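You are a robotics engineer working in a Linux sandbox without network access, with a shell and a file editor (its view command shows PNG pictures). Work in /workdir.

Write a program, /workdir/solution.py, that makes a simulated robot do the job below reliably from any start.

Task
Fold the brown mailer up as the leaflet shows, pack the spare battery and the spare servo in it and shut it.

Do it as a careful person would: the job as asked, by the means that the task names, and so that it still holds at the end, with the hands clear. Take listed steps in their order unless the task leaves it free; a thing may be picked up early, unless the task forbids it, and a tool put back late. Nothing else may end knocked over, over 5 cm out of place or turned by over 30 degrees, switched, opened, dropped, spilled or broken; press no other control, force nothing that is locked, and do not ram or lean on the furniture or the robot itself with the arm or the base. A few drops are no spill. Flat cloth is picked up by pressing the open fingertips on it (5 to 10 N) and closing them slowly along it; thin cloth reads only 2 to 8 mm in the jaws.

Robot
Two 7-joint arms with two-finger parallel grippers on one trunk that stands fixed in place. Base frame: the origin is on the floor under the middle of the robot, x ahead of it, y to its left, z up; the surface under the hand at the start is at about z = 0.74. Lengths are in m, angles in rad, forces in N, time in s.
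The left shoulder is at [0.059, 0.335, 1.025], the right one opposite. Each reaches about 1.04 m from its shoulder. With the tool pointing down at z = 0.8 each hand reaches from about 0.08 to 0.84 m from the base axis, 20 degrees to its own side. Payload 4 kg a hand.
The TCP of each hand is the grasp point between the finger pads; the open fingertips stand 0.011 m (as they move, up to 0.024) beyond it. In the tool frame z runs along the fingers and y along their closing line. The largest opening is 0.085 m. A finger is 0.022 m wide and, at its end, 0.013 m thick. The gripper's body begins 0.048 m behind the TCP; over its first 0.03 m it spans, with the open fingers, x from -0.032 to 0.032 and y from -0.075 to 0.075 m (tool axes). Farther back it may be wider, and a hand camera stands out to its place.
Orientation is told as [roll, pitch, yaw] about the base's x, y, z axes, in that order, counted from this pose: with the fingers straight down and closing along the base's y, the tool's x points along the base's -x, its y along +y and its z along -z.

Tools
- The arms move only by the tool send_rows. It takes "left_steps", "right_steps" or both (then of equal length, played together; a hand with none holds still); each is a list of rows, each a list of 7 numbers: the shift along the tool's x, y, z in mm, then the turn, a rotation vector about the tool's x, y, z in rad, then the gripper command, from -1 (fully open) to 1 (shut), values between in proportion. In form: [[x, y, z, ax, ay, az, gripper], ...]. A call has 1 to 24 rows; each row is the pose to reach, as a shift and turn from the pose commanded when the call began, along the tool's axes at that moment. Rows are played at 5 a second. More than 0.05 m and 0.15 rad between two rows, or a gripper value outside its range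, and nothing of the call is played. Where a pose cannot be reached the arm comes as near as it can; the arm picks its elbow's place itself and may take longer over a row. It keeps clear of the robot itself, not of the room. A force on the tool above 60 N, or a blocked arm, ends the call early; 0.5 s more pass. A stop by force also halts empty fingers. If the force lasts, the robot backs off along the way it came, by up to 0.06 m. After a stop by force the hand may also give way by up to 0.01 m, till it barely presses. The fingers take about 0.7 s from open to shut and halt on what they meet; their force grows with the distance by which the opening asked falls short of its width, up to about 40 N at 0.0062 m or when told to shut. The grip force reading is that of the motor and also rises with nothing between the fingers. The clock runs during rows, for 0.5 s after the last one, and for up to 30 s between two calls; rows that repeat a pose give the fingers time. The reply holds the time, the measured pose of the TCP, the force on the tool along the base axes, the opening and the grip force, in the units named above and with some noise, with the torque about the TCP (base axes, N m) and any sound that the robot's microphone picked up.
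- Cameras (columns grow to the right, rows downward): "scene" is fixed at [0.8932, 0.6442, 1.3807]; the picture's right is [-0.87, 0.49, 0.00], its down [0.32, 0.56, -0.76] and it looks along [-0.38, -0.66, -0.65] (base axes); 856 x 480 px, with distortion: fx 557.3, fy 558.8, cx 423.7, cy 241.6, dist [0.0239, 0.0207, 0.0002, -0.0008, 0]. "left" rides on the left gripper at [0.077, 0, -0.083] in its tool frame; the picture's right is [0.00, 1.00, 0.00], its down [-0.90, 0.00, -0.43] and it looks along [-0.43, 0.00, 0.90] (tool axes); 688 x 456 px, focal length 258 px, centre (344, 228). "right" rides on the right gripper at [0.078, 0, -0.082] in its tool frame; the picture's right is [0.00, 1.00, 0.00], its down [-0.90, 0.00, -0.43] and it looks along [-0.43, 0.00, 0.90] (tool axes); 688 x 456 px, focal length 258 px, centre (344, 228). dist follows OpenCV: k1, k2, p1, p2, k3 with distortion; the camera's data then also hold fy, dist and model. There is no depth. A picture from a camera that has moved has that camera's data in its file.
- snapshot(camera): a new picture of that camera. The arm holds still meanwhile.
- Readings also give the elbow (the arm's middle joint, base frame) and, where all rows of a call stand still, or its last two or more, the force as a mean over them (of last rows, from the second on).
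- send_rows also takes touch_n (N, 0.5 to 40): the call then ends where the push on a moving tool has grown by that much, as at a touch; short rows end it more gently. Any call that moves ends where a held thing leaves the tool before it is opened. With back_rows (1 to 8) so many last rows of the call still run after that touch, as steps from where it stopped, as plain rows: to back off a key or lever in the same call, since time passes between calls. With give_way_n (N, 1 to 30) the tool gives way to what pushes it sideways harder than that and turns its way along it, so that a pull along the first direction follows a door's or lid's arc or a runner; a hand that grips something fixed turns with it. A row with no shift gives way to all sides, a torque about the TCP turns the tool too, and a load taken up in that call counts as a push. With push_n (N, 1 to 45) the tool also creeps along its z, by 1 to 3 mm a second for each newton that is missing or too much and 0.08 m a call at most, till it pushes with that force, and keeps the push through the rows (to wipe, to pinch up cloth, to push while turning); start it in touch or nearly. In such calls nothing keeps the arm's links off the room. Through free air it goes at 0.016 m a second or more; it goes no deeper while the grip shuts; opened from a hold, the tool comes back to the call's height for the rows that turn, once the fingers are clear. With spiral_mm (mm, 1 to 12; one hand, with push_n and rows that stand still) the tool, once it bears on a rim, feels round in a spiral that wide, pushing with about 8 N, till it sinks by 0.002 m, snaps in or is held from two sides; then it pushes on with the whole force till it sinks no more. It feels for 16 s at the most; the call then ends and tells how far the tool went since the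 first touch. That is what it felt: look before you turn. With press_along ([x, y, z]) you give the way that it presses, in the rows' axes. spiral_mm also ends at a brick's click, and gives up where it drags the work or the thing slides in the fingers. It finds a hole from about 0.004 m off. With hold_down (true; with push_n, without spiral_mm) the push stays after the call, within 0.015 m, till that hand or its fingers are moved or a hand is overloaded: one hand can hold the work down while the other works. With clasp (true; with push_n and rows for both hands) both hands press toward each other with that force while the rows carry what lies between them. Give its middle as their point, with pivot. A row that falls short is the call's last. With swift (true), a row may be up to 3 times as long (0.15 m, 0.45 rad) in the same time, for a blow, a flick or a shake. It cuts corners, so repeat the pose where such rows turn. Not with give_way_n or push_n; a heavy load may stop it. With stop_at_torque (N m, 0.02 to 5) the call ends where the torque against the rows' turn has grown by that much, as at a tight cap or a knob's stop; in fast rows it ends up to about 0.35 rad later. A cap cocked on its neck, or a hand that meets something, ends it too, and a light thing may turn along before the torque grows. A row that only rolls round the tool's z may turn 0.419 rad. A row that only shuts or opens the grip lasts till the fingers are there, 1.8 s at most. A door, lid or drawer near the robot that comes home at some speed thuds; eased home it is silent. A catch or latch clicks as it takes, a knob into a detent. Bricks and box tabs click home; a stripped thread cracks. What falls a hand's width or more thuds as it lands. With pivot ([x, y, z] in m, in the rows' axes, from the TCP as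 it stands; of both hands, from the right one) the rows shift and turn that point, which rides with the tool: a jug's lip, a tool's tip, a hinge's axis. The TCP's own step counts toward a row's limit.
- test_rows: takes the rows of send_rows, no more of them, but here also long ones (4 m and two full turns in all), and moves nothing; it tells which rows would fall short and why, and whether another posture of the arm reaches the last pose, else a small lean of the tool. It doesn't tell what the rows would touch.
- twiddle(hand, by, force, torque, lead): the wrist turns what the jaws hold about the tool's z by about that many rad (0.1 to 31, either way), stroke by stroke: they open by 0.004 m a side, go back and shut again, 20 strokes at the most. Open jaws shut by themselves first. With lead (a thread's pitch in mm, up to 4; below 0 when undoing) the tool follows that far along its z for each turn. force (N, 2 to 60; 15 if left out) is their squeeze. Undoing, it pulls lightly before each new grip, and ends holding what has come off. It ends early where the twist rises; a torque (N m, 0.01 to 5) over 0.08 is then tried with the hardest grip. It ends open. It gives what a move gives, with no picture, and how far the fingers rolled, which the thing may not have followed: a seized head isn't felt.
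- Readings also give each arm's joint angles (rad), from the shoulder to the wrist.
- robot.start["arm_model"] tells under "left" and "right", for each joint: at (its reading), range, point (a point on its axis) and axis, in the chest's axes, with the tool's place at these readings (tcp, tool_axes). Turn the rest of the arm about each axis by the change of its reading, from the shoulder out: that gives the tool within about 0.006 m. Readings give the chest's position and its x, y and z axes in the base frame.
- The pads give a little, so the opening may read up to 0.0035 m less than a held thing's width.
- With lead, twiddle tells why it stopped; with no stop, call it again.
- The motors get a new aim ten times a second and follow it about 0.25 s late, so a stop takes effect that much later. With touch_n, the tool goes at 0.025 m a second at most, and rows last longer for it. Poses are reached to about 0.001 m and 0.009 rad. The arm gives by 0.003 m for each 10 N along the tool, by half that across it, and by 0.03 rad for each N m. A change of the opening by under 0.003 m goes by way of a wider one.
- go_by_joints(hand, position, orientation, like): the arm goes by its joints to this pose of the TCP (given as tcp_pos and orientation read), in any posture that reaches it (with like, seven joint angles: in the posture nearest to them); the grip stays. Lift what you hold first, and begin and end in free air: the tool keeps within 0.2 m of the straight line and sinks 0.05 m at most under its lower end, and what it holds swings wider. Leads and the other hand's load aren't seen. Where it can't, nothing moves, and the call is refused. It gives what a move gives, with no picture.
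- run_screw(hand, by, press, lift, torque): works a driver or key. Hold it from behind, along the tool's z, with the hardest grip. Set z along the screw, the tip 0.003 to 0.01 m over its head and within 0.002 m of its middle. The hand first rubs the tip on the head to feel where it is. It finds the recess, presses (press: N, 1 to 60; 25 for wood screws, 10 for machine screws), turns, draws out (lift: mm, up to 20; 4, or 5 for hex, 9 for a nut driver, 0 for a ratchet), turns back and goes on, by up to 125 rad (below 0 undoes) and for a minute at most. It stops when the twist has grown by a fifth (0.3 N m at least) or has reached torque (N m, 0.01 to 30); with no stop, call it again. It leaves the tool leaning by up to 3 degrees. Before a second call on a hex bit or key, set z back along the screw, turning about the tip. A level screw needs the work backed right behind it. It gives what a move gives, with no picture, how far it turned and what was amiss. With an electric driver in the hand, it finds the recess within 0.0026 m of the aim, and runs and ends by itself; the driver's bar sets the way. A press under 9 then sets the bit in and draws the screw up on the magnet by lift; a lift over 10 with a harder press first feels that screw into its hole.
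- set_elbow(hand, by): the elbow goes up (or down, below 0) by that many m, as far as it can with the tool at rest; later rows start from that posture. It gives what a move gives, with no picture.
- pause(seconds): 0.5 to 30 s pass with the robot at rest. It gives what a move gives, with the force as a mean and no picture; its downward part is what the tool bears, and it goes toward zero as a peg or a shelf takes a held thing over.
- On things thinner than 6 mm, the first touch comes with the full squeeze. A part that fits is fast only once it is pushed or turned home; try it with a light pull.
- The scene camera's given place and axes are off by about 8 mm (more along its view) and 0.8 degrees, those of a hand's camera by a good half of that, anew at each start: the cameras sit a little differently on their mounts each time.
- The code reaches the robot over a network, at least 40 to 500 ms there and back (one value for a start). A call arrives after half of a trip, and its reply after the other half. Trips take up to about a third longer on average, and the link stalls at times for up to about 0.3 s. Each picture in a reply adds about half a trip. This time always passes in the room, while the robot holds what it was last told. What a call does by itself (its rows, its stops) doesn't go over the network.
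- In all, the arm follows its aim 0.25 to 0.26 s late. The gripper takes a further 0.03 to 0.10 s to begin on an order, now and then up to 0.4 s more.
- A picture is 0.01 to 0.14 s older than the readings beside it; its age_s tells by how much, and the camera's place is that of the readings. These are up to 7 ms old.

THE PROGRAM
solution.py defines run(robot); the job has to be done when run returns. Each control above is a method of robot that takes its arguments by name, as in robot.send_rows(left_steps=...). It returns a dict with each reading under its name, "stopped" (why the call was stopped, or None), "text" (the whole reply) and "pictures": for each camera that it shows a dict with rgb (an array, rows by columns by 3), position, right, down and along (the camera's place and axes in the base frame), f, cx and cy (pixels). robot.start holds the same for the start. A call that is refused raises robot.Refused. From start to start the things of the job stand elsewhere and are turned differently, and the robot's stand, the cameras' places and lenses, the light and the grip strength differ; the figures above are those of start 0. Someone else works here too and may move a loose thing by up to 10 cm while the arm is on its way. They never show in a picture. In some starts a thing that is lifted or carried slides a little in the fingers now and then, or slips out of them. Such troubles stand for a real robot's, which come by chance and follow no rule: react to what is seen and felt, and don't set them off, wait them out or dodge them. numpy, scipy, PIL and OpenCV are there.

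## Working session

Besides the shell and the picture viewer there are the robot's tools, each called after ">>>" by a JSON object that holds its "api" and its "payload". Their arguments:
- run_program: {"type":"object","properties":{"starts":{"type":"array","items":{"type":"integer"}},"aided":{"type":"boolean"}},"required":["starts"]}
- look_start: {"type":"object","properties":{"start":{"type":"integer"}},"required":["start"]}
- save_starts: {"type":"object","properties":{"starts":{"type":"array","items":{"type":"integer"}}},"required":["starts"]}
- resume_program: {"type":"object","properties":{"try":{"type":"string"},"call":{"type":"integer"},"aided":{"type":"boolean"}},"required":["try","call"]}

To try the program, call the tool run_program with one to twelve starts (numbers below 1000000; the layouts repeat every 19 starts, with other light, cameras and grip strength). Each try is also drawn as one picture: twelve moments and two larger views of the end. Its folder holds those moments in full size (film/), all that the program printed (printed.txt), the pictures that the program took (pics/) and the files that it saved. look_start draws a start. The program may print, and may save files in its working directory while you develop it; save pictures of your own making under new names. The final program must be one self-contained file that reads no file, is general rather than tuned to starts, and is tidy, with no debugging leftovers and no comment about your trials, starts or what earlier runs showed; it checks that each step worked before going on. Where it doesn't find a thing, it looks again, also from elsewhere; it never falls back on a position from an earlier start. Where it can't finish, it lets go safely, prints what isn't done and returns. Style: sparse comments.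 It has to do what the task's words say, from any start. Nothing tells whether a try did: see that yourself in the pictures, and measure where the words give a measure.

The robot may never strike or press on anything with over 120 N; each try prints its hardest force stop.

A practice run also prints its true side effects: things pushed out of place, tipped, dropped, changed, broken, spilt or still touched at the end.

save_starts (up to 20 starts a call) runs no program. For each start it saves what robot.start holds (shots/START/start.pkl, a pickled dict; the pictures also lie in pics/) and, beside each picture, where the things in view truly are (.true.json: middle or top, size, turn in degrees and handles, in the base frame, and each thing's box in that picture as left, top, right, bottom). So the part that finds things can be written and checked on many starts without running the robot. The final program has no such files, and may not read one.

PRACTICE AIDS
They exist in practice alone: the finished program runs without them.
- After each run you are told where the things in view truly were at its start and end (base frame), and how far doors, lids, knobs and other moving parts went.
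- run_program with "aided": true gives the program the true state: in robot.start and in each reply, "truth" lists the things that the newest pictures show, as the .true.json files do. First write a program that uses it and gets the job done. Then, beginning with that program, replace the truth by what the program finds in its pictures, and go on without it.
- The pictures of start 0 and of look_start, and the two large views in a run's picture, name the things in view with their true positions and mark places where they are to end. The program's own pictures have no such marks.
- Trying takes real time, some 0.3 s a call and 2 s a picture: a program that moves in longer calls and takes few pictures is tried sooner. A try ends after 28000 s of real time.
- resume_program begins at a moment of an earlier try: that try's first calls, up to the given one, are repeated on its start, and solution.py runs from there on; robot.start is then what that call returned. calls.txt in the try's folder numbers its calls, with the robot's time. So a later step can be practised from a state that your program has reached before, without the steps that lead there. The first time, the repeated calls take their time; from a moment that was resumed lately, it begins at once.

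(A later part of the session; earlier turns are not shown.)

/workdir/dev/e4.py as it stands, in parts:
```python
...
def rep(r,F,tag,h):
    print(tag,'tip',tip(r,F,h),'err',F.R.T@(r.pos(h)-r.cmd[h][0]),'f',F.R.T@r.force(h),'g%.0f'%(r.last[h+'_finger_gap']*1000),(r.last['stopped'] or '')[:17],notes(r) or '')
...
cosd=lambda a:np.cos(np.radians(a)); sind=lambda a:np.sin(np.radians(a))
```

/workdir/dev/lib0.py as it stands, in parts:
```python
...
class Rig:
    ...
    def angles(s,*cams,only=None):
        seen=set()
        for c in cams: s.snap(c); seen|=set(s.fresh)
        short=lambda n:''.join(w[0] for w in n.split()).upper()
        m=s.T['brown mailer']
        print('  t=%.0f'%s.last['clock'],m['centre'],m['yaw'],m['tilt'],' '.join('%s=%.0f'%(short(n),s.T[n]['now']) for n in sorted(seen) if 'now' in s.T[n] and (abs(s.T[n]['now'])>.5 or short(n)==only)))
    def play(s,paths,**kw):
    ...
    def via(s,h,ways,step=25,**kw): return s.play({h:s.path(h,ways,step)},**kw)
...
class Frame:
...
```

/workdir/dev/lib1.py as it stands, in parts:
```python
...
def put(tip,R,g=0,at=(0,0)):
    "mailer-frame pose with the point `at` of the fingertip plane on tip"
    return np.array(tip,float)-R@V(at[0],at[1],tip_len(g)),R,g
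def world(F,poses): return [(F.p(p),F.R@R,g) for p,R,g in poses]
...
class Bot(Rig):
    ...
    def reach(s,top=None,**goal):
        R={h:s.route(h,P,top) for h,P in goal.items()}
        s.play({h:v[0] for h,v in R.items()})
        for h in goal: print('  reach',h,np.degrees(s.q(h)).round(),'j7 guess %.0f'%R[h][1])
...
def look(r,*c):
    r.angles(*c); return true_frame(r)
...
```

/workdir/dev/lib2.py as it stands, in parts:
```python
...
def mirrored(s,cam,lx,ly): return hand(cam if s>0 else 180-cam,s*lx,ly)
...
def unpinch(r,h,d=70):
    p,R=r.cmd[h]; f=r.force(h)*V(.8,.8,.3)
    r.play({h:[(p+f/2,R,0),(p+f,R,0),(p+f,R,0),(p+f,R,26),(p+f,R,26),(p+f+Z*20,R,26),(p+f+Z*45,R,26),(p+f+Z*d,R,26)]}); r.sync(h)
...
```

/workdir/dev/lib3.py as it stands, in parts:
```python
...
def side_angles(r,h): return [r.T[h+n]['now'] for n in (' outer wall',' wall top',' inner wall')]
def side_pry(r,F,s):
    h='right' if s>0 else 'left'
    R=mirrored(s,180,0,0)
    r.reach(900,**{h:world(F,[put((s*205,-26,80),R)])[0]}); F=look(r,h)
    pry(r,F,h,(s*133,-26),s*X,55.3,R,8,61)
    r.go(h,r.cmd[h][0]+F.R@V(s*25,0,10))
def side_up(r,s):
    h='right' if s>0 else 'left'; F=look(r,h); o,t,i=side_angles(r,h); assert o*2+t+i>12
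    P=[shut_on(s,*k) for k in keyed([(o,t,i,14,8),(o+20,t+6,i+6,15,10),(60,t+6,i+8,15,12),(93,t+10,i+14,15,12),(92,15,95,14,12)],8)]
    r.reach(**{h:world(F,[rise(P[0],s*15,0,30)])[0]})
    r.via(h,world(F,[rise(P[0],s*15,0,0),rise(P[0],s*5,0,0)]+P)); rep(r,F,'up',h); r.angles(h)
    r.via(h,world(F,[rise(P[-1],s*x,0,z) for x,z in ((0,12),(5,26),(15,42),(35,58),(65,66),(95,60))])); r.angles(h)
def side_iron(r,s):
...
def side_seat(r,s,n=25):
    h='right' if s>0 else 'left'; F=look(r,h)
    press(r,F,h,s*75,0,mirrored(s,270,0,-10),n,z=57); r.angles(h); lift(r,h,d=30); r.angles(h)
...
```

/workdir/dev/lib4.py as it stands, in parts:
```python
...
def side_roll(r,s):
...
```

```bash
cd /workdir && cat dev/e4.py dev/lib1.py dev/lib2.py
```

```text
def tip(r,F,h): return F.inv(r.pos(h)+r.ori(h)[:,2]*tip_len(r.gap[h]))
def rep(r,F,tag,h):
    print(tag,'tip',tip(r,F,h),'err',F.R.T@(r.pos(h)-r.cmd[h][0]),'f',F.R.T@r.force(h),'g%.0f'%(r.last[h+'_finger_gap']*1000),(r.last['stopped'] or '')[:17],notes(r) or '')
def hold(r,F,h,x,y,R,n=30,g=0,along=(0,0,-1)):
    r.via(h,[tcp(F,(x,y,low(R,g)+7),R,g)])
    r.go(h,r.cmd[h][0]-V(0,0,10),step=1.5,touch_n=2)
    r.play({h:[(*r.cmd[h],g)]*7},push_n=n,hold_down=True,press_along=(r.cmd[h][1].T@F.R@unit(along)).tolist()); rep(r,F,'hold',h)
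def up(r,h,d=80): r.sync(h); r.via(h,[(r.cmd[h][0]+V(0,0,8),),(r.cmd[h][0]+V(0,0,d),)])
cosd=lambda a:np.cos(np.radians(a)); sind=lambda a:np.sin(np.radians(a))
X,Y,Z=np.eye(3)
def put(tip,R,g=0,at=(0,0)):
    "mailer-frame pose with the point `at` of the fingertip plane on tip"
    return np.array(tip,float)-R@V(at[0],at[1],tip_len(g)),R,g
def world(F,poses): return [(F.p(p),F.R@R,g) for p,R,g in poses]
def rise(pose,*d): return (pose[0]+V(*d),*pose[1:])
def heading(R):
    "camera heading and lean rotation of a hand orientation"
    lean=Rot.align_vectors([-R[:,2]],[V(0,0,1)])[0]; x=lean.inv().apply(R[:,0])
    return np.degrees(np.arctan2(x[1],x[0])),lean.as_rotvec()
TIP=np.array([(a*x,b*y,z) for x,y,z in ((11,6.5,0),(7.5,13,-6)) for a in (1,-1) for b in (1,-1)])
def bulge(R,d): return float((TIP@R.T@d).max())
def against(hinge,out,up,a,L,s,R):
    "shut fingers on the outer side of a flap at angle a, their end s from its free edge"
    u=out*cosd(a)+up*sind(a); n=out*sind(a)-up*cosd(a); edge=hinge+L*u+1.5*n
    k=np.cross(out,up); z=unit(R[:,2]-k*(R[:,2]@k)); m=np.cross(k,z)
    if z@n>0: return put(edge+s*z+m*bulge(R,-m),R)
    return put(edge-s*u+n*bulge(R,-n),R)
class Bot(Rig):
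    def q(s,h): return np.array(s.last[h+'_joint angles'])
    def glide(s,h,p,R,g,top=None,spin=0):
        p0,R0=s.cmd[h]; g0=s.gap[h]
        a0,l0=heading(R0); a1,l1=heading(R); da=(a1-a0+180)%360-180+360*spin
        top=max(p0[2],p[2]) if top is None else max(top,p0[2],p[2])
        A=V(*p0[:2],top); B=V(*p[:2],top)
        n=int(max(1,np.ceil(np.linalg.norm(B-A)/45),np.ceil(np.hypot(np.radians(da),np.linalg.norm(l1-l0))/.135)))
        out=[(p0+(A-p0)*k,R0,g0) for k in np.linspace(0,1,int(np.ceil((top-p0[2])/45))+1)[1:]]
        out+=[(A+(B-A)*k,Rot.from_rotvec(l0+(l1-l0)*k).as_matrix()@hand(a0+da*k),g0+(g-g0)*k) for k in np.linspace(0,1,n+1)[1:]]
        return out+[(B+(p-B)*k,R,g) for k in np.linspace(0,1,int(np.ceil((top-p[2])/35))+1)[1:]]
    def route(s,h,P,top=None):
        side=1 if h=='left' else -1; sh=V(59,335*side,0)
        def j7(p,R):
            w=p-R[:,2]*311-sh; return (np.degrees(np.arctan2(w[1],w[0]))-heading(R)[0])*side
        now=np.degrees(s.q(h)[6]); a=j7(*s.cmd[h]); a+=360*round((now-a)/360); b=(j7(*P[:2])+180)%360-180
        a0,a1=heading(s.cmd[h][1])[0],heading(P[1])[0]; da=(a1-a0+180)%360-180
        spin=int(round((-(b-a)*side-da)/360))
        return s.glide(h,*P,top,spin),b
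    def reach(s,top=None,**goal):
        R={h:s.route(h,P,top) for h,P in goal.items()}
        s.play({h:v[0] for h,v in R.items()})
        for h in goal: print('  reach',h,np.degrees(s.q(h)).round(),'j7 guess %.0f'%R[h][1])
def press(r,F,h,x,y,R,n=35,g=0,z=3,along=(0,0,-1),top=None,bias=None,**other):
    P=put((x,y,low(R,g)+z+2),R,g)
    r.reach(top,**{h:world(F,[rise(P,0,0,12)])[0]},**other); r.via(h,world(F,[rise(P,0,0,3),P]))
    r.play({h:[(*r.cmd[h],g)]*8},push_n=n,hold_down=True,press_along=(r.cmd[h][1].T@F.R@unit(along)).tolist()); rep(r,F,'hold',h)
    if bias is not None:
        d=(F.R@V(*bias,0)+r.force(h)*V(1,1,0))*.8; p,Q=r.cmd[h]
        r.play({h:[(p+d/2,Q,g)]+[(p+d,Q,g)]*3},push_n=n,hold_down=True,press_along=(Q.T@-Z).tolist()); rep(r,F,'bias',h)
def look(r,*c):
    r.angles(*c); return true_frame(r)
def lift(r,*hs,d=60):
    P={}
    for h in hs:
        p,R=r.cmd[h]; p=p+r.force(h)*V(.8,.8,0)*(np.linalg.norm(r.force(h))>3); g=r.gap[h]
        P[h]=[(p+Z*z,R,g) for z in [3,9,16,*np.linspace(16,d+12,int(d//40)+2)[1:]]]
    r.play(P)
    for h in hs: r.sync(h)
def pry(r,F,h,hinge,out,L,R,ov,amax=55,top=None):
    hinge=V(*hinge,0); e=11
    at=lambda a,rad,z: put(hinge+rad*(out*cosd(a)+Z*sind(a))+out*e+Z*z,R)
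    r.reach(top,**{h:world(F,[at(0,L+5,14)])[0]})
    r.via(h,world(F,[at(0,L+5,4),at(0,L+5,.5),at(0,L+2,0),at(0,L,-1),at(0,L-3,-2),at(0,L-ov*.7,-3),at(0,L-ov,-3.5),at(0,L-ov,-3.5)])); rep(r,F,'push',h)
    r.via(h,world(F,[at(a,L-ov,-3.5+min(a,30)/10) for a in [2,4,6,*np.arange(9,amax+1,4),amax,amax]])); rep(r,F,'lifted',h)
    r.via(h,world(F,[at(amax,L-ov/2,0),at(amax,L+2,0),at(amax-5,L+10,0)]))
def herd(r,F,G,at=(117,68),top=900):
    "two fingers clasp opposite edges and carry the flat blank from F to G"
    turn=(G.yaw-F.yaw+180)%360-180; M=Frame(*(F.o+G.o)[:2]/2,F.yaw+turn/2)
    def pose(h,play,z):
        s=1 if h=='left' else -1; d=M.p(-s*at[0],at[1],0)-V(59,335*s,0)
        cam=180*round((np.degrees(np.arctan2(d[1],d[0]))-M.yaw)/180)
        return put((-s*(at[0]+11+play),at[1],z),hand(cam))
    H=('left','right')
    r.reach(top,**{h:world(F,[pose(h,7,15)])[0] for h in H})
    n=int(max(np.linalg.norm(G.o-F.o)/8,abs(turn)/3))+2; ks=(1-np.cos(np.linspace(0,np.pi,n+1)[1:]))/2
    Fs=[Frame(*(F.o+(G.o-F.o)*k)[:2],F.yaw+turn*k) for k in ks]
    r.play({h:world(F,[pose(h,7,4),pose(h,7,.3),pose(h,3,.3),pose(h,0,.3),pose(h,-2,.3),pose(h,-2,.3)])+[world(K,[pose(h,-2,.3)])[0] for K in Fs]+world(G,[pose(h,-2,.3)]) for h in H})
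    for h in H: rep(r,G,'herd',h)
    r.play({h:world(G,[pose(h,0,.3),pose(h,4,1),pose(h,6,10),pose(h,6,50),pose(h,6,90)]) for h in H})
def back_pose(R,a,lid,tk,s,x=0):
    u=lambda b:Y*cosd(b)+Z*sind(b)
    return against(V(x,46.5,1.5)+53.1*u(a)+89.5*u(a+lid),Y,Z,a+lid+tk,47,s,R)
def back_path(T,amax,x=0):
    "finger under the tuck, sliding down the lid onto the back wall as the flap comes up"
    u=lambda b:Y*cosd(b)+Z*sind(b); out=[]
    for a in [0,1.5,3,*np.arange(6,amax,4.),amax,amax]:
        lid=np.interp(a,[0,6,30,60,105],[0,6,14,16,9]); tk=T+np.interp(a,[0,5,55,65],[0,5,5,0])
        d=np.interp(a,[0,20,40,56,72,92,108,116],[175.6,165.6,165.6,146,115,90,58,42])
        R=hand(-90,0,np.interp(a,[0,10,50,110,140],[15,15,33,33,15]))
        A=V(x,46.5,1.5); B=A+53.1*u(a); C=B+89.5*u(a+lid)
        if d>142.6: P=against(C,Y,Z,a+lid+tk,47,189.6-d,R)
        elif d>53.1: P=against(B,Y,Z,a+lid,89.5,142.6-d,R)
        else: P=against(A,Y,Z,a,53.1,53.1-d,R)
        out.append((P,dict(back=a,lid=lid,tuck=tk)))
    return out
def mirrored(s,cam,lx,ly): return hand(cam if s>0 else 180-cam,s*lx,ly)
STUB=np.vstack([TIP,TIP-V(0,0,12)])
def on_face(hinge,out,up,a,rad,R):
    n=out*sind(a)-up*cosd(a)
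    return put(hinge+rad*(out*cosd(a)+up*sind(a))+n*(1.5-(STUB@R.T@n).min()),R)
EAR={1:([0,40,80,120,160],[178,145,105,90,90],[47,45,35,30,28],[-3,-14,-24,-25,-25]),-1:([0,60,160],[270,270,270],[20,20,12],[-5,-8,-6])}
def ear_pose(s,e,w,a,h=25,rad=28,K=None):
    hv=e*Y*cosd(w)+Z*sind(w); nv=-e*Y*sind(w)+Z*cosd(w); K=K or EAR[e]
    return on_face(V(s*75,e*46.5,1.5)+h*hv,s*X,nv,a,rad,mirrored(s,*[np.interp(a,K[0],v) for v in K[1:]]))
def side_state(s,o,t,i):
    "hinge points and directions of a side flap"
    u=lambda b:s*X*cosd(b)+Z*sind(b)
    A=V(s*78.3,0,1.5); B=A+53*u(o); C=B+6.9*u(o+t); return A,B,C
def roll_pose(s,o,t,i,rad,R,g,y=0):
    "the inner finger of the open hand on the inner wall, rad from its crease"
    C=side_state(s,o,t,i)[2]+Y*y; a=o+t+i; u=s*X*cosd(a)+Z*sind(a); n=s*X*sind(a)-Z*cosd(a)
    k=-np.sign(R[0,1])*s
    pts=np.array([(x*w,k*(g/2+b),z) for w,b,z in ((11,0,0),(11,6.5,0),(7.5,13,-6),(7.5,13,-20),(11,0,-20)) for x in (1,-1)])
    at=V(0,k*(g/2+3),0); d=((pts-at)@R.T@n).min()
    return put(C+rad*u+n*(1.5-d),R,g,at[:2])
def pinch_front(r,F,s,w=90,n=25,top=None,**other):
    h='right' if s>0 else 'left'; R=mirrored(s,0,20,0); y=-46.5-40*cosd(w)
    P=lambda z,g:(put((s*42,y,z),R)[0],R,g)
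    r.reach(top,**{h:world(F,[P(75,26)])[0]},**other)
    r.via(h,world(F,[P(35,26),P(35,26),P(35,0),P(35,0)])); rep(r,F,'pinched',h)
    r.play({h:[(*r.cmd[h],0)]*7},push_n=n,hold_down=True,press_along=(r.cmd[h][1].T@-Z).tolist()); rep(r,F,'hold',h)
def unpinch(r,h,d=70):
    p,R=r.cmd[h]; f=r.force(h)*V(.8,.8,.3)
    r.play({h:[(p+f/2,R,0),(p+f,R,0),(p+f,R,0),(p+f,R,26),(p+f,R,26),(p+f+Z*20,R,26),(p+f+Z*45,R,26),(p+f+Z*d,R,26)]}); r.sync(h)
def fold_ear(r,F,s,e,w,a0,amax=160,top=None):
    h='right' if s>0 else 'left'
    P=lambda a:ear_pose(s,e,w+np.interp(a,[0,20,70,120],[0,4,4,0 if e<0 else -8]),a)
    S=rise(P(a0),0,e*8,0)
    r.reach(top,**{h:world(F,[rise(S,s*45,0,45)])[0]})
    r.via(h,world(F,[rise(S,s*25,0,5),S]+[P(a) for a in [*np.arange(a0,amax,12),amax,amax]])); rep(r,F,'ear',h); r.angles(h)
    r.via(h,world(F,[P(a) for a in np.arange(amax,70,-10)]+[rise(P(75),s*10,0,0),rise(P(75),s*45,0,40)])); r.angles(h)
```

```bash
cd /workdir && cat dev/lib3.py dev/lib4.py dev/e20.py
```

```text
FINGER=np.array([(x*w,b,z) for w,b,z in ((11,-3,0),(11,3.5,0),(7.5,10,-6)) for x in (1,-1)])
def finger_on(hinge,out,a,L,s,R,g,k):
    "finger k of the open hand on the outer side of a flap at angle a, its end s from the free edge"
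    u=out*cosd(a)+Z*sind(a); n=out*sind(a)-Z*cosd(a); edge=hinge+L*u+1.5*n; pts=(FINGER*V(1,k,1))@R.T
    ax=np.cross(out,Z); z=unit(R[:,2]-ax*(R[:,2]@ax)); m=np.cross(ax,z); at=(0,k*(g/2+3))
    if z@n>0 and a<180: return put(edge+s*z-m*(pts@m).min(),R,g,at)
    return put(edge-s*u-n*(pts@n).min(),R,g,at)
def keyed(K,step):
    "rows between keyframes, the first three numbers being crease angles"
    K=np.array(K,float); out=[K[0]]
    for a,b in zip(K,K[1:]):
        n=int(max(1,np.ceil(np.abs(b-a)[:3].sum()/step))); out+=[a+(b-a)*k/n for k in range(1,n+1)]
    return out
def shut_on(s,o,t,i,e,lean): return against(side_state(s,o,t,i)[2],s*X,Z,o+t+i,50.8,e,mirrored(s,270,lean,-10))
def open_on(s,o,t,i,e,lean,g):
    R=mirrored(s,270,lean,-10)
    return finger_on(side_state(s,o,t,i)[2],s*X,o+t+i,50.8,e,R,4*round(g/4),-np.sign(R[0,1])*s)
def side_angles(r,h): return [r.T[h+n]['now'] for n in (' outer wall',' wall top',' inner wall')]
def side_pry(r,F,s):
    h='right' if s>0 else 'left'
    R=mirrored(s,180,0,0)
    r.reach(900,**{h:world(F,[put((s*205,-26,80),R)])[0]}); F=look(r,h)
    pry(r,F,h,(s*133,-26),s*X,55.3,R,8,61)
    r.go(h,r.cmd[h][0]+F.R@V(s*25,0,10))
def side_up(r,s):
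    h='right' if s>0 else 'left'; F=look(r,h); o,t,i=side_angles(r,h); assert o*2+t+i>12
    P=[shut_on(s,*k) for k in keyed([(o,t,i,14,8),(o+20,t+6,i+6,15,10),(60,t+6,i+8,15,12),(93,t+10,i+14,15,12),(92,15,95,14,12)],8)]
    r.reach(**{h:world(F,[rise(P[0],s*15,0,30)])[0]})
    r.via(h,world(F,[rise(P[0],s*15,0,0),rise(P[0],s*5,0,0)]+P)); rep(r,F,'up',h); r.angles(h)
    r.via(h,world(F,[rise(P[-1],s*x,0,z) for x,z in ((0,12),(5,26),(15,42),(35,58),(65,66),(95,60))])); r.angles(h)
def side_iron(r,s):
    h='right' if s>0 else 'left'; F=look(r,h); o,t,i=side_angles(r,h)
    P=[shut_on(s,*k) for k in keyed([(o,t,i,46,15),(90,t+5,i+5,47,10)],8)]
    Q=[put((s*x,0,z),mirrored(s,270,a,-10)) for x,z,a in ((80,62,6),(77,60,4),(74,58,2),(72,55,0),(71,52,0),(72,50,0))]
    r.reach(**{h:world(F,[rise(P[0],s*15,0,0)])[0]})
    r.via(h,world(F,P)); rep(r,F,'iron',h); r.angles(h)
    for k in (0,2,4): r.via(h,world(F,Q[k:k+2])); rep(r,F,'iron',h); r.angles(h)
    r.robot.pause(seconds=5)
    r.via(h,world(F,[rise(Q[-1],s*x,0,z) for x,z in ((0,8),(4,16),(12,28),(20,45),(20,60))])); r.angles(h)
def side_roll(r,s):
    h='right' if s>0 else 'left'; F=look(r,h); o,t,i=side_angles(r,h)
    K=[(o,t,i,25,15,48),(92,t+12,i+12,23,15,48),(92,82,35,22,13,42),(91,89,50,21,8,32),(91,90,72,19,3,20),(90,90,90,15,0,8)]
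    P=[open_on(s,*K[0])]
    r.reach(**{h:world(F,[rise(P[0],s*10,0,10)])[0]})
    for k in range(5):
        P=[open_on(s,*k) for k in keyed(K[k:k+2],7)]
        r.via(h,world(F,P)); rep(r,F,'roll',h); r.angles(h)
    r.via(h,world(F,[(*P[-1][:2],0)]*2)); rep(r,F,'shut',h); r.angles(h)
    r.via(h,world(F,[(*P[-1][:2],30)]*2+[(*rise(P[-1],0,0,70)[:2],30)])); r.angles(h)
def side_seat(r,s,n=25):
    h='right' if s>0 else 'left'; F=look(r,h)
    press(r,F,h,s*75,0,mirrored(s,270,0,-10),n,z=57); r.angles(h); lift(r,h,d=30); r.angles(h)
def side_lock(r,s):
    h='right' if s>0 else 'left'; F=look(r,h); o,t,i=side_angles(r,h)
    P=[shut_on(s,*k) for k in keyed([(o,t,i,46,15),(90,t+5,i+5,47,10)],8)]
    Q=lambda x,z,a=0,g=0:(put((s*x,0,z),mirrored(s,270,a,-10))[0],mirrored(s,270,a,-10),g)
    r.reach(**{h:world(F,[rise(P[0],s*15,0,0)])[0]})
    r.via(h,world(F,P+[Q(*k) for k in ((80,62,6),(77,60,4),(74,58,2),(72,55),(71,52),(72,50),(75,50))])); rep(r,F,'iron',h); r.angles(h)
    r.robot.pause(seconds=5)
    for K in ([(75,52,0,0),(74,52,0,26)],[(70,48,0,26),(68,45,0,26)],[(70,41,0,20),(72,37,0,16)],[(74,33,0,12),(75,28,0,8)],[(75,24,0,8),(75,20,0,8)],[(75,20,0,0)]):
        r.via(h,world(F,[Q(*k) for k in K])); rep(r,F,'roll',h); r.angles(h)
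    r.via(h,world(F,[Q(75,22,0,30),Q(75,22,0,30),Q(75,85,0,30)])); r.angles(h)
def straddle(s,o,rad,lean,g):
    "the outer pad's end on the outer wall, rad from its foot"
    R=mirrored(s,270,lean,-10); k=np.sign(R[0,1])*s; g=4*round(g/4)
    return put(V(s*78.3,0,1.5)+rad*(s*X*cosd(o)+Z*sind(o))+1.5*(s*X*sind(o)-Z*cosd(o)),R,g,(0,k*g/2))
def side_roll(r,s):
    h='right' if s>0 else 'left'; F=look(r,h); o,t,i=side_angles(r,h)
    K=[(o-4,44,32,44),(70,44,27,44),(91,45,18,40),(91,37,10,38),(91,31,4,32),(91,26,0,20),(91,25,0,14),(91,25,0,8),(91,19,0,8),(91,13,0,8),(91,8,0,8)]
    P=[straddle(s,*K[0])]
    r.via(h,world(F,[rise(P[0],s*10,0,55),rise(P[0],s*5,0,25),rise(P[0],s*3,0,10)]))
    for a,b in ((0,2),(2,4),(4,5),(5,7),(7,8),(8,9),(9,10)):
        P=[straddle(s,*k) for k in keyed(K[a:b+1],7)]
        r.via(h,world(F,P)); rep(r,F,'roll',h); r.angles(h)
    r.via(h,world(F,[(*rise(P[-1],0,0,8)[:2],8),(*rise(P[-1],0,0,8)[:2],30),(*rise(P[-1],0,0,8)[:2],30),(*rise(P[-1],0,0,80)[:2],30)])); r.angles(h)
def lid_frame(b,l):
    u=lambda a:Y*cosd(a)+Z*sind(a)
    return V(0,46.5,1.5)+53.1*u(b),u(b+l),u(b+l+90)
def now(r,n,d): return r.T.get(n,{'now':d})['now']
def wing_pose(s,b,l,a,rad=31):
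    "the open hand's front finger on a wing, the other behind the lid"
    B,u,n=lid_frame(b,l); R=rot('x',b-90)@mirrored(s,0,68,0); k=np.sign(R[:,1]@n)
    m=s*X*sind(a)-n*cosd(a); pts=(FINGER*V(1,k,1))@R.T
    c=B+50*u+s*67.3*X+rad*(s*X*cosd(a)+n*sind(a))+m*(1.5-(pts@m).min())
    g=4*round((44 if a<85 else (c-B)@n-1.5+np.interp(a,[85,110],[12,0]))/4)
    return put(c,R,g,(0,k*(g/2+3)))
def tuck_grip(b,l,t,g,back=0,lean=72,x=32,rad=28):
    B,u,n=lid_frame(b,l); R=rot('x',b+l+t-90)@hand(0,lean,0)
    return put(B+89.5*u+x*X+rad*(u*cosd(t)+n*sind(t))-R[:,2]*back,R)[0],R,g
def ear_grip(s,b,g,back=0):
    Q=rot('x',b-90); R=Q@mirrored(s,270,0,-20)
    return put(V(s*75,46.5,1.5)+Q@V(0,-19,27)-R[:,2]*back,R)[0],R,g
def rim_pose(s,z=0): return put((s*79.8,-15,58.5+z),mirrored(s,0,15,-20),0,(-4,0))
def press_rim(r,F,s,n=35,top=None,**other):
    h='right' if s>0 else 'left'
    r.reach(top,**{h:world(F,[rim_pose(s,25)])[0]},**other); F=look(r,h); r.via(h,world(F,[rim_pose(s,6),rim_pose(s,2)]))
    r.play({h:[(*r.cmd[h],0)]*8},push_n=n,hold_down=True,press_along=(r.cmd[h][1].T@-Z).tolist()); rep(r,F,'hold',h)
def tuck(r,tmax=100):
    h='right'; F=look(r,h); b,l,t=now(r,'back wall',88),now(r,'lid',1),now(r,'tuck flap',6)
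    r.via(h,world(F,[tuck_grip(b,l,t,40,55)]+[tuck_grip(b,l,t,g) for g in (40,20,0,0)])); rep(r,F,'pinch',h)
    r.via(h,world(F,[tuck_grip(b,l,a,0) for a in [*np.arange(t,tmax,7),tmax]])); rep(r,F,'bent',h); r.angles(h); print(np.degrees(r.q(h)))
    r.robot.pause(seconds=3)
    r.via(h,world(F,[tuck_grip(b,l,a,0) for a in np.arange(tmax-7,58,-7)]+[tuck_grip(b,l,55,g) for g in (16,32,32)]+[tuck_grip(b,l,55,32,90)])); r.angles(h)
def wing(r,s,amax=163):
    h='right' if s>0 else 'left'; F=look(r,h)
    b,l=now(r,'back wall',88),now(r,'lid',1)
    P0=wing_pose(s,b,l,0); n=lid_frame(b,l)[2]
    K=[(b,l,0),(b+1,8,12),(b+1,12,40),(b+1,9,75),(b,4,100),(b,0,130),(b,0,amax)]
    r.via(h,world(F,[rise(P0,s*60,10,0),rise(P0,*(s*30*X-10*n)),rise(P0,*(-10*n))]))
    for k in range(0,len(K)-1,2):
        r.via(h,world(F,[wing_pose(s,*q) for q in keyed(K[k:k+3],8)])); rep(r,F,'wing',h); r.angles(h)
    r.robot.pause(seconds=6)
    r.via(h,world(F,[wing_pose(s,b,0,a) for a in (152,140,128,116,108,101,95,89,83,77,70)]+[rise(wing_pose(s,b,0,70),s*50,0,20)])); r.angles(h)
def corner_pose(b,beta,c,theta,g):
    "the rear pad's end on the lid, c from the tuck's crease"
    B,u,n=lid_frame(b,beta-b); R=rot('x',theta)@hand(180,20,0); g=4*round(g/4)
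    return put(B+(89.5-c)*u-1.5*n+10*X+22*X,R,g,(-11,np.sign(R[1,1])*g/2))
def corner_key(beta,t,c=25,a=28):
    e=V(-c,-1.5)-V(a*cosd(t)+1.5*sind(t),a*sind(t)-1.5*cosd(t))
    return beta,c,(beta+np.degrees(np.arctan2(e[1],e[0]))+180)%360-180,np.linalg.norm(e)
def shut_lid(r):
    h='right'; F=look(r,h); b,l=now(r,'back wall',88),now(r,'lid',1)
    K=[(b+l,15,0,80),(115,20,-6,80),(145,25,-14,80),(145,25,-13,56),corner_key(144,75),corner_key(143,95),corner_key(143,113),corner_key(158,113),(158,25,15,48),(170,28,5,52),(184,30,0,56)]
    P0=corner_pose(b,*K[0])
    r.reach(**{h:world(F,[rise(P0,0,8,70)])[0]})
    r.via(h,world(F,[rise(P0,0,8,0)]))
    for k in range(len(K)-1):
        r.via(h,world(F,[corner_pose(b,*q) for q in keyed(K[k:k+2],6)]+[corner_pose(b,*K[k+1])])); rep(r,F,'shut',h); r.angles(h,'left')
    r.robot.pause(seconds=8)
    P=corner_pose(b,*K[-1]); r.via(h,world(F,[rise(P,0,0,z) for z in (3,6,9,12,16,24,40,80)])); r.angles(h,'left','scene')
    r.robot.pause(seconds=8); r.angles(h,'left')
def side_roll(r,s):
    h='right' if s>0 else 'left'; F=look(r,h); o=now(r,h+' outer wall',50)
    K=[(o-4,44,32,44),(70,44,27,44),(91,45,18,40),(91,37,10,38),(91,31,4,32),(91,26,0,20),(91,25,0,14),(91,25,0,8),(91,19,0,8),(91,13,0,8),(91,8,0,8)]
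    P=[straddle(s,*K[0])]
    r.via(h,world(F,[rise(P[0],s*10,0,55),rise(P[0],s*5,0,25),rise(P[0],s*3,0,10)]))
    for a,b in ((0,7),(7,8),(8,9),(9,10)):
        P=[straddle(s,*k) for k in keyed(K[a:b+1],7)]
        r.via(h,world(F,P)); rep(r,F,'roll',h); click='click' in r.last['text']; r.angles(h)
        if click: break
    r.via(h,world(F,[(*rise(P[-1],0,0,z)[:2],g) for z,g in ((3,8),(4,16),(4,30),(4,30),(80,30))])); r.angles(h)
def run(robot):
    r=Bot(robot); r.gap['right']=0; h='right'; s=1
    F=look(r,'left','right'); r.T.setdefault('left outer wall',{'now':50,'at':0})
    r.via(h,world(F,[rise(ear_grip(s,a,0),0,0,-3) for a in [*np.arange(60,88,5),88,88]])); rep(r,F,'raised',h); r.angles(h)
    side_roll(r,-1); side_seat(r,-1)
    unpinch(r,'right'); r.angles('left','right','scene')
```

```bash
cd /workdir && cat dev/e13.py dev/e14.py dev/e15.py dev/model.py dev/sim.py; cat dev/log.sh dev/lg.sh; tail -5 runs/048_start18/calls.txt
```

```text
def front(r,F):
    R=hand(90)
    press(r,F,'left',-28,28,hand(135,-20,26),35,bias=(0,-5),right=world(F,[put((-28,-125,60),R)])[0]); F=look(r,'right')
    pry(r,F,'right',(-28,-46.5),-Y,52,R,9)
    r.go('right',r.cmd['right'][0]+F.R@V(0,-15,10)); F=look(r,'right')
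    a0=r.T['front wall']['now']; assert a0>10
    P=lambda a: against(V(36,-46.5,1.5),-Y,Z,a,52,np.interp(a,[0,45,70],[10,12,15]),R)
    r.via('right',world(F,[rise(P(a0),0,-22,10),rise(P(a0),0,-20,0),rise(P(a0),0,-8,0)]+[P(a) for a in [*np.arange(a0,150,10),150,150]])); rep(r,F,'fold','right'); r.angles('right')
    r.robot.pause(seconds=8)
    r.via('right',world(F,[P(a) for a in [*np.arange(140,100,-12),*np.arange(100,64,-6)]])); r.angles('right')
    lift(r,'left','right',d=70)
def back(r,F):
    R=hand(-90)
    r.reach(900,left=world(F,[put((-60,260,160),R)])[0])
    press(r,F,'right',25,155,hand(-62,15,-30),30,top=900,bias=(0,4),left=world(F,[put((-30,260,120),R)])[0]); F=look(r,'left')
    pry(r,F,'left',(-15,189.1),Y,47,R,9,48)
    r.go('left',r.cmd['left'][0]+F.R@V(0,20,30)); F=look(r,'left','right')
    T=r.T['tuck flap']['now']; assert T>10
    lift(r,'right',d=100)
    P=[p for p,_ in back_path(T,140)]
    press(r,F,'right',160,0,hand(90,28,0),30,top=850,left=world(F,[rise(P[0],0,12,40)])[0]); F=look(r,'left')
    r.via('left',world(F,[rise(P[0],0,12,1),rise(P[0],0,4,1)])); rep(r,F,'start','left')
    for k in range(0,len(P),10):
        r.via('left',world(F,P[k:k+10])); rep(r,F,'fold','left'); r.angles('left')
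    r.robot.pause(seconds=6)
    r.via('left',world(F,P[::-1][:23])); r.angles('left')
    r.go('left',r.cmd['left'][0]+F.R@V(0,20,40)); r.angles('left','scene')
    lift(r,'right',d=50)
    r.reach(1000,left=world(F,[put((-210,0,120),hand(180))])[0])
def ears(r,s):
    F=look(r,'left','right'); h='right' if s>0 else 'left'; nm=h+' %s ear'
    pinch_front(r,F,-s,r.T['front wall']['now'],top=900,**{h:world(F,[put((s*150,-80,110),mirrored(s,270,20,-5))])[0]}); F=look(r,h)
    fold_ear(r,F,s,-1,90,min(0,r.T[nm%'front']['now']))
    F=look(r,h); fold_ear(r,F,s,1,r.T['back wall']['now'],0)
    r.angles('scene')
def run(robot):
    r=Bot(robot); F=true_frame(r)
    herd(r,F,Frame(315,30,-90)); F=look(r,'left','right')
    front(r,F); F=look(r,'left','right')
    back(r,F); F=look(r,'left','right','scene')
    herd(r,F,Frame(460,20,-90),(189,24),860)
    ears(r,1); unpinch(r,'left')
    ears(r,-1)
def run(robot):
    r=Bot(robot); F=look(r,'left','right')
    a0=r.T['tuck flap']['now']; R=hand(-90,-5,0)
    P=lambda a: against(V(-15,189.1,1.5),Y,Z,a,47,np.interp(a,[15,45,70],[10,12,15]),R)
    r.via('left',world(F,[rise(P(a0),0,14,10),rise(P(a0),0,12,0),rise(P(a0),0,5,0)]+[P(a) for a in [*np.arange(a0,105,9),105,105]])); rep(r,F,'fold','left'); r.angles('left')
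    r.via('left',world(F,[P(a) for a in np.arange(95,44,-10)]+[rise(P(45),0,10,10),rise(P(45),0,10,60)])); r.angles('left')
    lift(r,'right',d=100)
    R=hand(0)
    G=lambda y,z,g,R=R:(put((-10,y,z),R)[0],R,g)
    press(r,F,'right',160,0,hand(90,28,0),30,top=880,left=world(F,[G(200,70,56)])[0]); F=look(r,'left')
    r.via('left',world(F,[G(200,22,56),G(195,22,42),G(191,22,28),G(189.1,22,14),G(189.1,22,0),G(189.1,22,0),G(189.1,22,0)])); rep(r,F,'pinch','left'); r.angles('left')
    def A(a):
        R=hand(0,0,-np.interp(a,[60,135],[0,15])); rad=142.6+np.interp(a,[0,30],[0,2])
        return put(V(-10,46.5+rad*cosd(a),1.5+rad*sind(a))-R[:,2]*20.5,R)
    for lo,hi in ((4,30),(30,70),(70,110),(110,137)):
        r.via('left',world(F,[A(a) for a in [*np.arange(lo,hi,7),hi]])); rep(r,F,'arc','left'); r.angles('left','scene')
    r.robot.pause(seconds=6)
    r.via('left',world(F,[A(a) for a in [*np.arange(130,80,-8),80]])); rep(r,F,'arc','left'); r.angles('left','scene')
    r.via('left',world(F,[(*A(80)[:2],g) for g in (20,40,60,60)]+[(*rise(A(80),0,0,50)[:2],60)])); r.angles('left','scene')
    lift(r,'right',d=50); r.angles('right','scene')
def ears(r,s):
    F=look(r,'left','right'); h='right' if s>0 else 'left'; nm=h+' %s ear'
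    pinch_front(r,F,-s,r.T['front wall']['now'],top=900,**{h:world(F,[put((s*150,-80,110),mirrored(s,270,20,-5))])[0]}); F=look(r,h)
    fold_ear(r,F,s,-1,90,min(0,r.T[nm%'front']['now']))
    F=look(r,h); fold_ear(r,F,s,1,r.T['back wall']['now'],0)
    r.angles('scene')
def run(robot):
    r=Bot(robot); F=look(r,'left','right','scene')
    r.reach(1000,left=world(F,[put((-210,0,120),hand(180))])[0]); F=look(r,'left','right','scene')
    herd(r,F,Frame(460,20,-90),(189,24),860)
    ears(r,1); unpinch(r,'left')
    ears(r,-1)
def arc(cx,cy,r,a0,a1,n=4): return [(cx+r*np.cos(a),cy+r*np.sin(a)) for a in np.radians(np.linspace(a0,a1,n))]
def both(half): return half+[(-x,y) for x,y in half[::-1]]
def build_panels():
    "name: (parent, hinge point, hinge axis, outline) in the flat blank, mm"
    P={'floor':(None,None,None,both([(78.3,-46.5),(78.3,46.5)])),
       'front':('floor',(0,-46.5),(-1,0),both(arc(0,-98.5,10,90,0)+[(75,-98.5),(75,-46.5)])),
       'back':('floor',(0,46.5),(1,0),both([(75,46.5),(75,99.6)])),
       'lid':('back',(0,99.6),(1,0),both([(67.3,99.6),(67.3,189.1)])),
       'tuck':('lid',(0,189.1),(1,0),both([(62,189.1)]+arc(40,213.5,22,0,90,5)))}
    ear=[(75,49),(113,49),(117,53),(117,81.5),(92,96.5),(75,97.5)]
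    side={'ear_f':('front',75,[(x,-y) for x,y in ear]),'ear_b':('back',75,ear),
          'outer':('floor',78.3,[(78.3,-48),(131.3,-48),(131.3,48),(78.3,48)]),
          'top':('outer',131.3,[(131.3,-44),(138.2,-44),(138.2,44),(131.3,44)]),
          'inner':('top',138.2,[(138.2,-44),(189,-41),(189,-9),(191.5,-8),(191.5,8),(189,9),(189,41),(138.2,44)]),
          'wing':('lid',67.3,[(67.3,102),(76,104),(85,109),(94,117),(102,127),(111.3,143),(111.3,167),(67.3,182)])}
    for s,t in ((1,'_r'),(-1,'_l')):
        for n,(par,x,poly) in side.items():
            P[n+t]=(par+t if par in side else par,(s*x,0),(0,-s),[(s*a,b) for a,b in poly])
    return P
PANELS=build_panels()
def fold(ang):
    "name -> (R,t): flat point (x,y,z) to folded place"
    T={}
    for n,(par,pt,ax,_) in PANELS.items():
        if par is None: T[n]=(np.eye(3),np.zeros(3)); continue
        R=rot((*ax,0),ang.get(n,0.)); c=V(*pt,1.5); Rp,tp=T[par]
        T[n]=(Rp@R,Rp@(c-R@c)+tp)
    return T
def hand_boxes(g):
    t=tip_len(g); B=[]
    for s in (1,-1):
        for nm,x,y0,y1,z0,z1 in (('pad',11,g/2,g/2+6.5,t-37.5,t),('back',7.5,g/2+6.5,g/2+13,t-39,t-6),('knuckle',13.5,g/2+1,g/2+31 if g<60 else g/2+25,t-58,t-39),
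                              ('inknuckle',19.5,max(2,g/2-12),g/2+16,-60,t-45),('link',19.5,45,75,-98,-36)):
            B.append((nm,V(-x,min(s*y0,s*y1),z0),V(x,max(s*y0,s*y1),z1)))
    B+=[('body',V(-32,-42,-100),V(32,42,-48)),('base',V(-36,-36,-160),V(36,36,-100)),('wrist',V(-42,-42,-330),V(42,42,-160)),
        ('cam',V(62,-15,-120),V(101,15,-82)),('bracket',V(36,-12,-128),V(65,12,-102)),('vision',V(36,-46,-195),V(88,46,-150))]
    return B
import sys,os,pickle,cv2,functools,builtins
import numpy as np
exec(open('/workdir/dev/lib0.py').read()); exec(open('/workdir/dev/model.py').read()); exec(open('/workdir/dev/e4.py').read())
print=builtins.print
@functools.lru_cache(None)
def hand_pts(g):
    pts=[];names=[]
    for nm,lo,hi in hand_boxes(g):
        ax=[np.linspace(lo[i],hi[i],max(2,int((hi[i]-lo[i])/(4 if nm in('pad','back','knuckle') else 9))+1)) for i in range(3)]
        G=np.stack(np.meshgrid(*ax),-1).reshape(-1,3); G=G[((G==lo)|(G==hi)).any(1)]
        pts.append(G); names+=[nm]*len(G)
    return np.vstack(pts),np.array(names)
def poly_dist(P,poly):
    A=np.array(poly); B=np.roll(A,-1,0); d=B-A; w=P[:,None]-A
    t=np.clip((w*d).sum(-1)/np.maximum((d*d).sum(-1),1e-9),0,1); D=np.linalg.norm(w-t[...,None]*d,axis=-1).min(1)
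    c=((A[:,1]>P[:,None,1])!=(B[:,1]>P[:,None,1]))&(P[:,None,0]<A[:,0]+w[...,1]*d[:,0]/np.where(d[:,1]==0,1e-9,d[:,1]))
    return np.where(c.sum(1)%2,0,D)
def clear(pose,ang,touch=(),limit=40):
    "pose in mailer frame; worst (dist, hand part, panel), pads may meet the panels in touch"
    p,R,g=pose; H,N=hand_pts(round(g)); W=H@R.T+p; out=[]
    fing=np.isin(N,('pad','back'))
    m=~fing; i=W[m,2].argmin(); out.append((W[m,2][i]-3,N[m][i],'table'))
    for n,(Rn,tn) in fold(ang).items():
        L=(W-tn)@Rn; poly=np.array(PANELS[n][3]); m=(abs(L[:,2]-1.5)<limit)&(L[:,:2]>poly.min(0)-limit).all(1)&(L[:,:2]<poly.max(0)+limit).all(1)
        if n in touch or abs(Rn[2,2])>.999 and tn[2]<1: m&=~fing
        if not m.any(): continue
        D=np.hypot(poly_dist(L[m,:2],poly),L[m,2]-1.5)-1.5; i=D.argmin(); out.append((D[i],N[m][i],n))
    return min(out)
def between(a,b):
    H,N=hand_pts(round(a[2])); L=(H@a[1].T+a[0]-b[0])@b[1]; out=[]
    for nm,lo,hi in hand_boxes(b[2]):
        D=np.linalg.norm(np.maximum(0,np.maximum(lo-L,L-hi)),axis=1); i=D.argmin(); out.append((D[i],N[i],nm))
    return min(out)
F0=Frame(0,0,0,0)
def fmt(c): return '%.0f %s/%s'%c
def draw(ang,poses,az=-60,el=30,size=480,scale=1.2,centre=(0,0,70)):
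    d=V(cosd(az)*cosd(el),sind(az)*cosd(el),sind(el)); r=unit(np.cross([0,0,1.],d)); u=np.cross(d,r)
    zb=np.full((size,size),-1e9); im=np.full((size,size,3),235,'u1'); Y,X=np.mgrid[:size,:size]
    def face(P,col):
        Q=np.c_[(P-centre)@r*scale+size/2,size/2-(P-centre)@u*scale,(P-centre)@d]
        n=np.cross(Q-Q.mean(0),np.roll(Q,-1,0)-Q.mean(0)).sum(0)
        if abs(n[2])<1e-6: return
        m=np.zeros((size,size),'u1'); q=np.round(Q[:,:2]).astype('i4'); cv2.fillPoly(m,[q],1); cv2.polylines(m,[q],True,2)
        z=np.clip(Q[0,2]-(n[0]*(X-Q[0,0])+n[1]*(Y-Q[0,1]))/n[2],Q[:,2].min(),Q[:,2].max()); k=(m>0)&(z>zb-.5)
        nn=unit(np.cross(P-P.mean(0),np.roll(P,-1,0)-P.mean(0)).sum(0)); zb[k]=z[k]; im[k]=np.array(col)*(.6+.4*abs(nn@unit((.3,-.5,.8)))); im[k&(m==2)]=30
    for n,(R,t) in fold(ang).items(): face(np.array([(*q,1.5) for q in PANELS[n][3]])@R.T+t,(100,170,225))
    for (p,R,g),col in zip(poses,((220,140,120),(120,200,120))):
        for nm,lo,hi in hand_boxes(g):
            for a in range(3):
                b,c=(a+1)%3,(a+2)%3
                for e in (lo,hi):
                    P=np.zeros((4,3)); P[:,a]=e[a]; P[:,b]=[lo[b],hi[b],hi[b],lo[b]]; P[:,c]=[lo[c],lo[c],hi[c],hi[c]]; face(P@R.T+p,col)
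    return im
START=pickle.load(open('/workdir/shots/16/start.pkl','rb')); KIN={h:Kin(START,h) for h in ('left','right')}
#!/bin/bash
d=$(ls -d /workdir/runs/* | tail -${1:-1} | head -1); echo $d; cat $d/log.txt
#!/bin/bash
/workdir/dev/log.sh $1 | sed -E 's/ (FW|L.E|R.E|.IW|.OW|.WT)=[0-9]+//g'
187 304.9 s snapshot
188 307.4 s send_rows
189 307.5 s snapshot
190 307.6 s snapshot
191 307.7 s snapshot
```

View /workdir/start0/pics/000_scene.png

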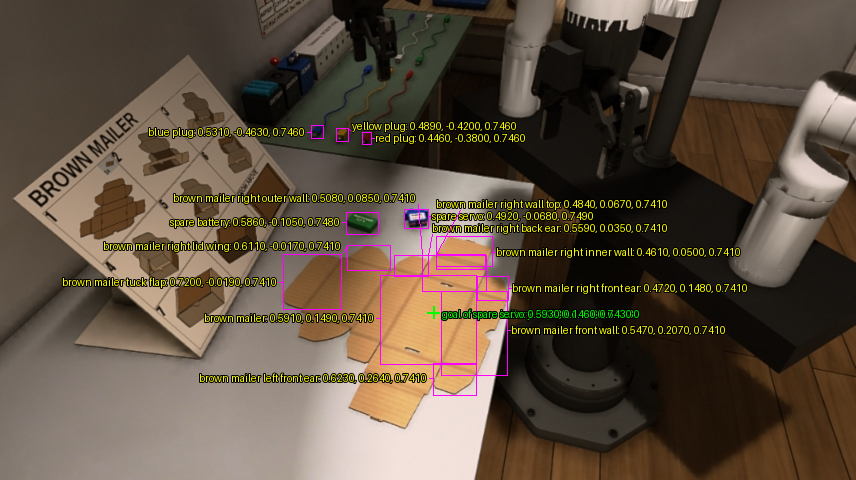

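```bash
cd /workdir && cat > dev/e21.py <<'EOF'
def carry(r,F,G,s,w=90,n=25,top=None,**other):
    h='right' if s>0 else 'left'; R=mirrored(s,0,20,0); y=-46.5-40*cosd(w)
    P=lambda z,g:(put((s*42,y,z),R)[0],R,g)
    r.reach(top,**{h:world(F,[P(75,26)])[0]},**other)
    r.via(h,world(F,[P(35,26),P(35,26),P(35,0),P(35,0)])); rep(r,F,'pinched',h)
    r.via(h,world(G,[P(35,0),P(35,0)]),step=10)
    r.play({h:[(*r.cmd[h],0)]*7},push_n=n,hold_down=True,press_along=(r.cmd[h][1].T@-Z).tolist()); rep(r,G,'hold',h)
def run(robot):
    r=Bot(robot); F=look(r,'left','right')
    G=Frame(440,20,-90)
    carry(r,F,G,-1,r.T['front wall']['now'],top=900)
    side_pry(r,G,1); side_up(r,1); side_iron(r,1); side_roll(r,1); side_seat(r,1)
    unpinch(r,'left'); r.angles('left','right','scene')
EOF
cat > mk.sh <<'EOF'
#!/bin/bash
cd /workdir; cat dev/lib0.py dev/e4.py dev/lib1.py dev/lib2.py dev/lib3.py dev/lib4.py dev/$1.py > solution.py; python3 -m py_compile solution.py
EOF
chmod +x mk.sh; ./mk.sh e21
```

```text
(no output)
```

>>> {"api": "resume_program", "payload": {"try": "048_start18", "call": 188, "aided": true}}

```text
start 18: the program crashed; ended at 308 s after 2 calls; force stops 0; side effects: none; picture: runs/049_start18/film.png
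truly, at the start (base frame, m): brown mailer middle [0.322, -0.01, 0.741], turned -124.0 degrees; spare battery middle [0.336, -0.24, 0.748], turned -69.0 degrees; brown mailer inside top [0.325, -0.012, 0.743], turned -124.0 degrees; spare servo middle [0.341, -0.321, 0.749], turned -61.0 degrees; brown mailer left outer wall middle [0.38, 0.077, 0.741], turned to -0.0 degrees (shut 90.0, open 0.0); brown mailer left back ear middle [0.434, 0.029, 0.741], turned to 0.0 degrees (shut 90.0, open 0.0); brown mailer back wall middle [0.383, -0.051, 0.741], turned to -0.0 degrees (shut 90.0, open 0.0); brown mailer left wall top middle [0.397, 0.102, 0.741], turned to -0.0 degrees (shut 90.0, open 0.0); brown mailer left front ear middle [0.315, 0.108, 0.741], turned to -0.0 degrees (shut 90.0, open 0.0); brown mailer left inner wall middle [0.413, 0.126, 0.741], turned to -0.0 degrees (shut 90.0, open 0.0); brown mailer front wall middle [0.262, 0.03, 0.741], turned to 0.0 degrees (shut 90.0, open 0.0); brown mailer left lid wing middle [0.49, -0.019, 0.741], turned to 0.0 degrees (shut 90.0, open 0.0); brown mailer lid middle [0.442, -0.091, 0.741], turned to -0.0 degrees (shut 90.0, open 0.0); brown mailer right back ear middle [0.329, -0.129, 0.741], turned to 0.0 degrees (shut 90.0, open 0.0); brown mailer right outer wall middle [0.264, -0.097, 0.741], turned to -0.0 degrees (shut 90.0, open 0.0); brown mailer right front ear middle [0.21, -0.049, 0.741], turned to -0.0 degrees (shut 90.0, open 0.0)
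truly, at the end (base frame, m): brown mailer middle [0.461, 0.018, 0.741], turned -94.0 degrees; spare battery middle [0.336, -0.24, 0.748], turned -69.0 degrees; brown mailer inside top [0.465, 0.017, 0.743], turned -94.0 degrees; spare servo middle [0.341, -0.321, 0.749], turned -61.0 degrees; brown mailer right lid wing middle [0.505, -0.071, 0.84], turned to 0.5 degrees (shut 90.0, open 0.0); brown mailer left lid wing middle [0.516, 0.1, 0.839], turned to 0.1 degrees (shut 90.0, open 0.0); brown mailer left wall top middle [0.466, 0.093, 0.795], turned to 86.3 degrees (shut 90.0, open 0.0); brown mailer left inner wall middle [0.466, 0.089, 0.769], turned to 92.9 degrees (shut 90.0, open 0.0); brown mailer left outer wall middle [0.466, 0.096, 0.768], turned to 89.4 degrees (shut 90.0, open 0.0); brown mailer left back ear middle [0.493, 0.091, 0.767], turned to 89.3 degrees (shut 90.0, open 0.0); brown mailer lid middle [0.511, 0.014, 0.839], turned to 0.7 degrees (shut 90.0, open 0.0); brown mailer left front ear middle [0.437, 0.094, 0.768], turned to 89.3 degrees (shut 90.0, open 0.0); brown mailer right back ear middle [0.484, -0.062, 0.767], turned to 82.4 degrees (shut 90.0, open 0.0); brown mailer tuck flap middle [0.51, 0.014, 0.907], turned to 4.9 degrees (shut 90.0, open 0.0); brown mailer right front ear middle [0.428, -0.058, 0.768], turned to 82.9 degrees (shut 90.0, open 0.0); brown mailer back wall middle [0.509, 0.015, 0.768], turned to 88.1 degrees (shut 90.0, open 0.0)
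truly, parts that move: brown mailer left outer wall turns from 90 (shut) to 0 (open) degrees: -0 at the start, -0 to 90.5 on the way, 89.4 at the end; brown mailer left back ear turns from 90 (shut) to 0 (open) degrees: 0 at the start, 0 to 90 on the way, 89.3 at the end; brown mailer back wall turns from 90 (shut) to 0 (open) degrees: -0 at the start, -0 to 88.3 on the way, 88.1 at the end; brown mailer left wall top turns from 90 (shut) to 0 (open) degrees: -0 at the start, -0 to 86.3 on the way, 86.3 at the end; brown mailer left front ear turns from 90 (shut) to 0 (open) degrees: -0 at the start, -0 to 90.1 on the way, 89.3 at the end; brown mailer left inner wall turns from 90 (shut) to 0 (open) degrees: -0 at the start, -0 to 109.8 on the way, 92.9 at the end; brown mailer front wall turns from 90 (shut) to 0 (open) degrees: 0 at the start, 0 to 85.7 on the way, 85.7 at the end; brown mailer left lid wing turns from 90 (shut) to 0 (open) degrees: 0 at the start, 0 to 0.1 on the way, 0.1 at the end
Traceback (most recent call last):
  File "solution.py", line 437, in run
    carry(r,F,G,-1,r.T['front wall']['now'],top=900)
                   ~~~^^^^^^^^^^^^^^
KeyError: 'front wall'
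```

```bash
cd /workdir && sed -i "s/r.T\['front wall'\]\['now'\],top=900)/now(r,'front wall',86),top=900)/" dev/e21.py && python3 - <<'EOF'
s=open('/workdir/dev/lib3.py').read()
s=s.replace("def side_angles(r,h): return [r.T[h+n]['now'] for n in (' outer wall',' wall top',' inner wall')]","def side_angles(r,h): return [r.T.get(h+n,{'now':0})['now'] for n in (' outer wall',' wall top',' inner wall')]")
open('/workdir/dev/lib3.py','w').write(s)
EOF
./mk.sh e21
```

```text
(no output)
```

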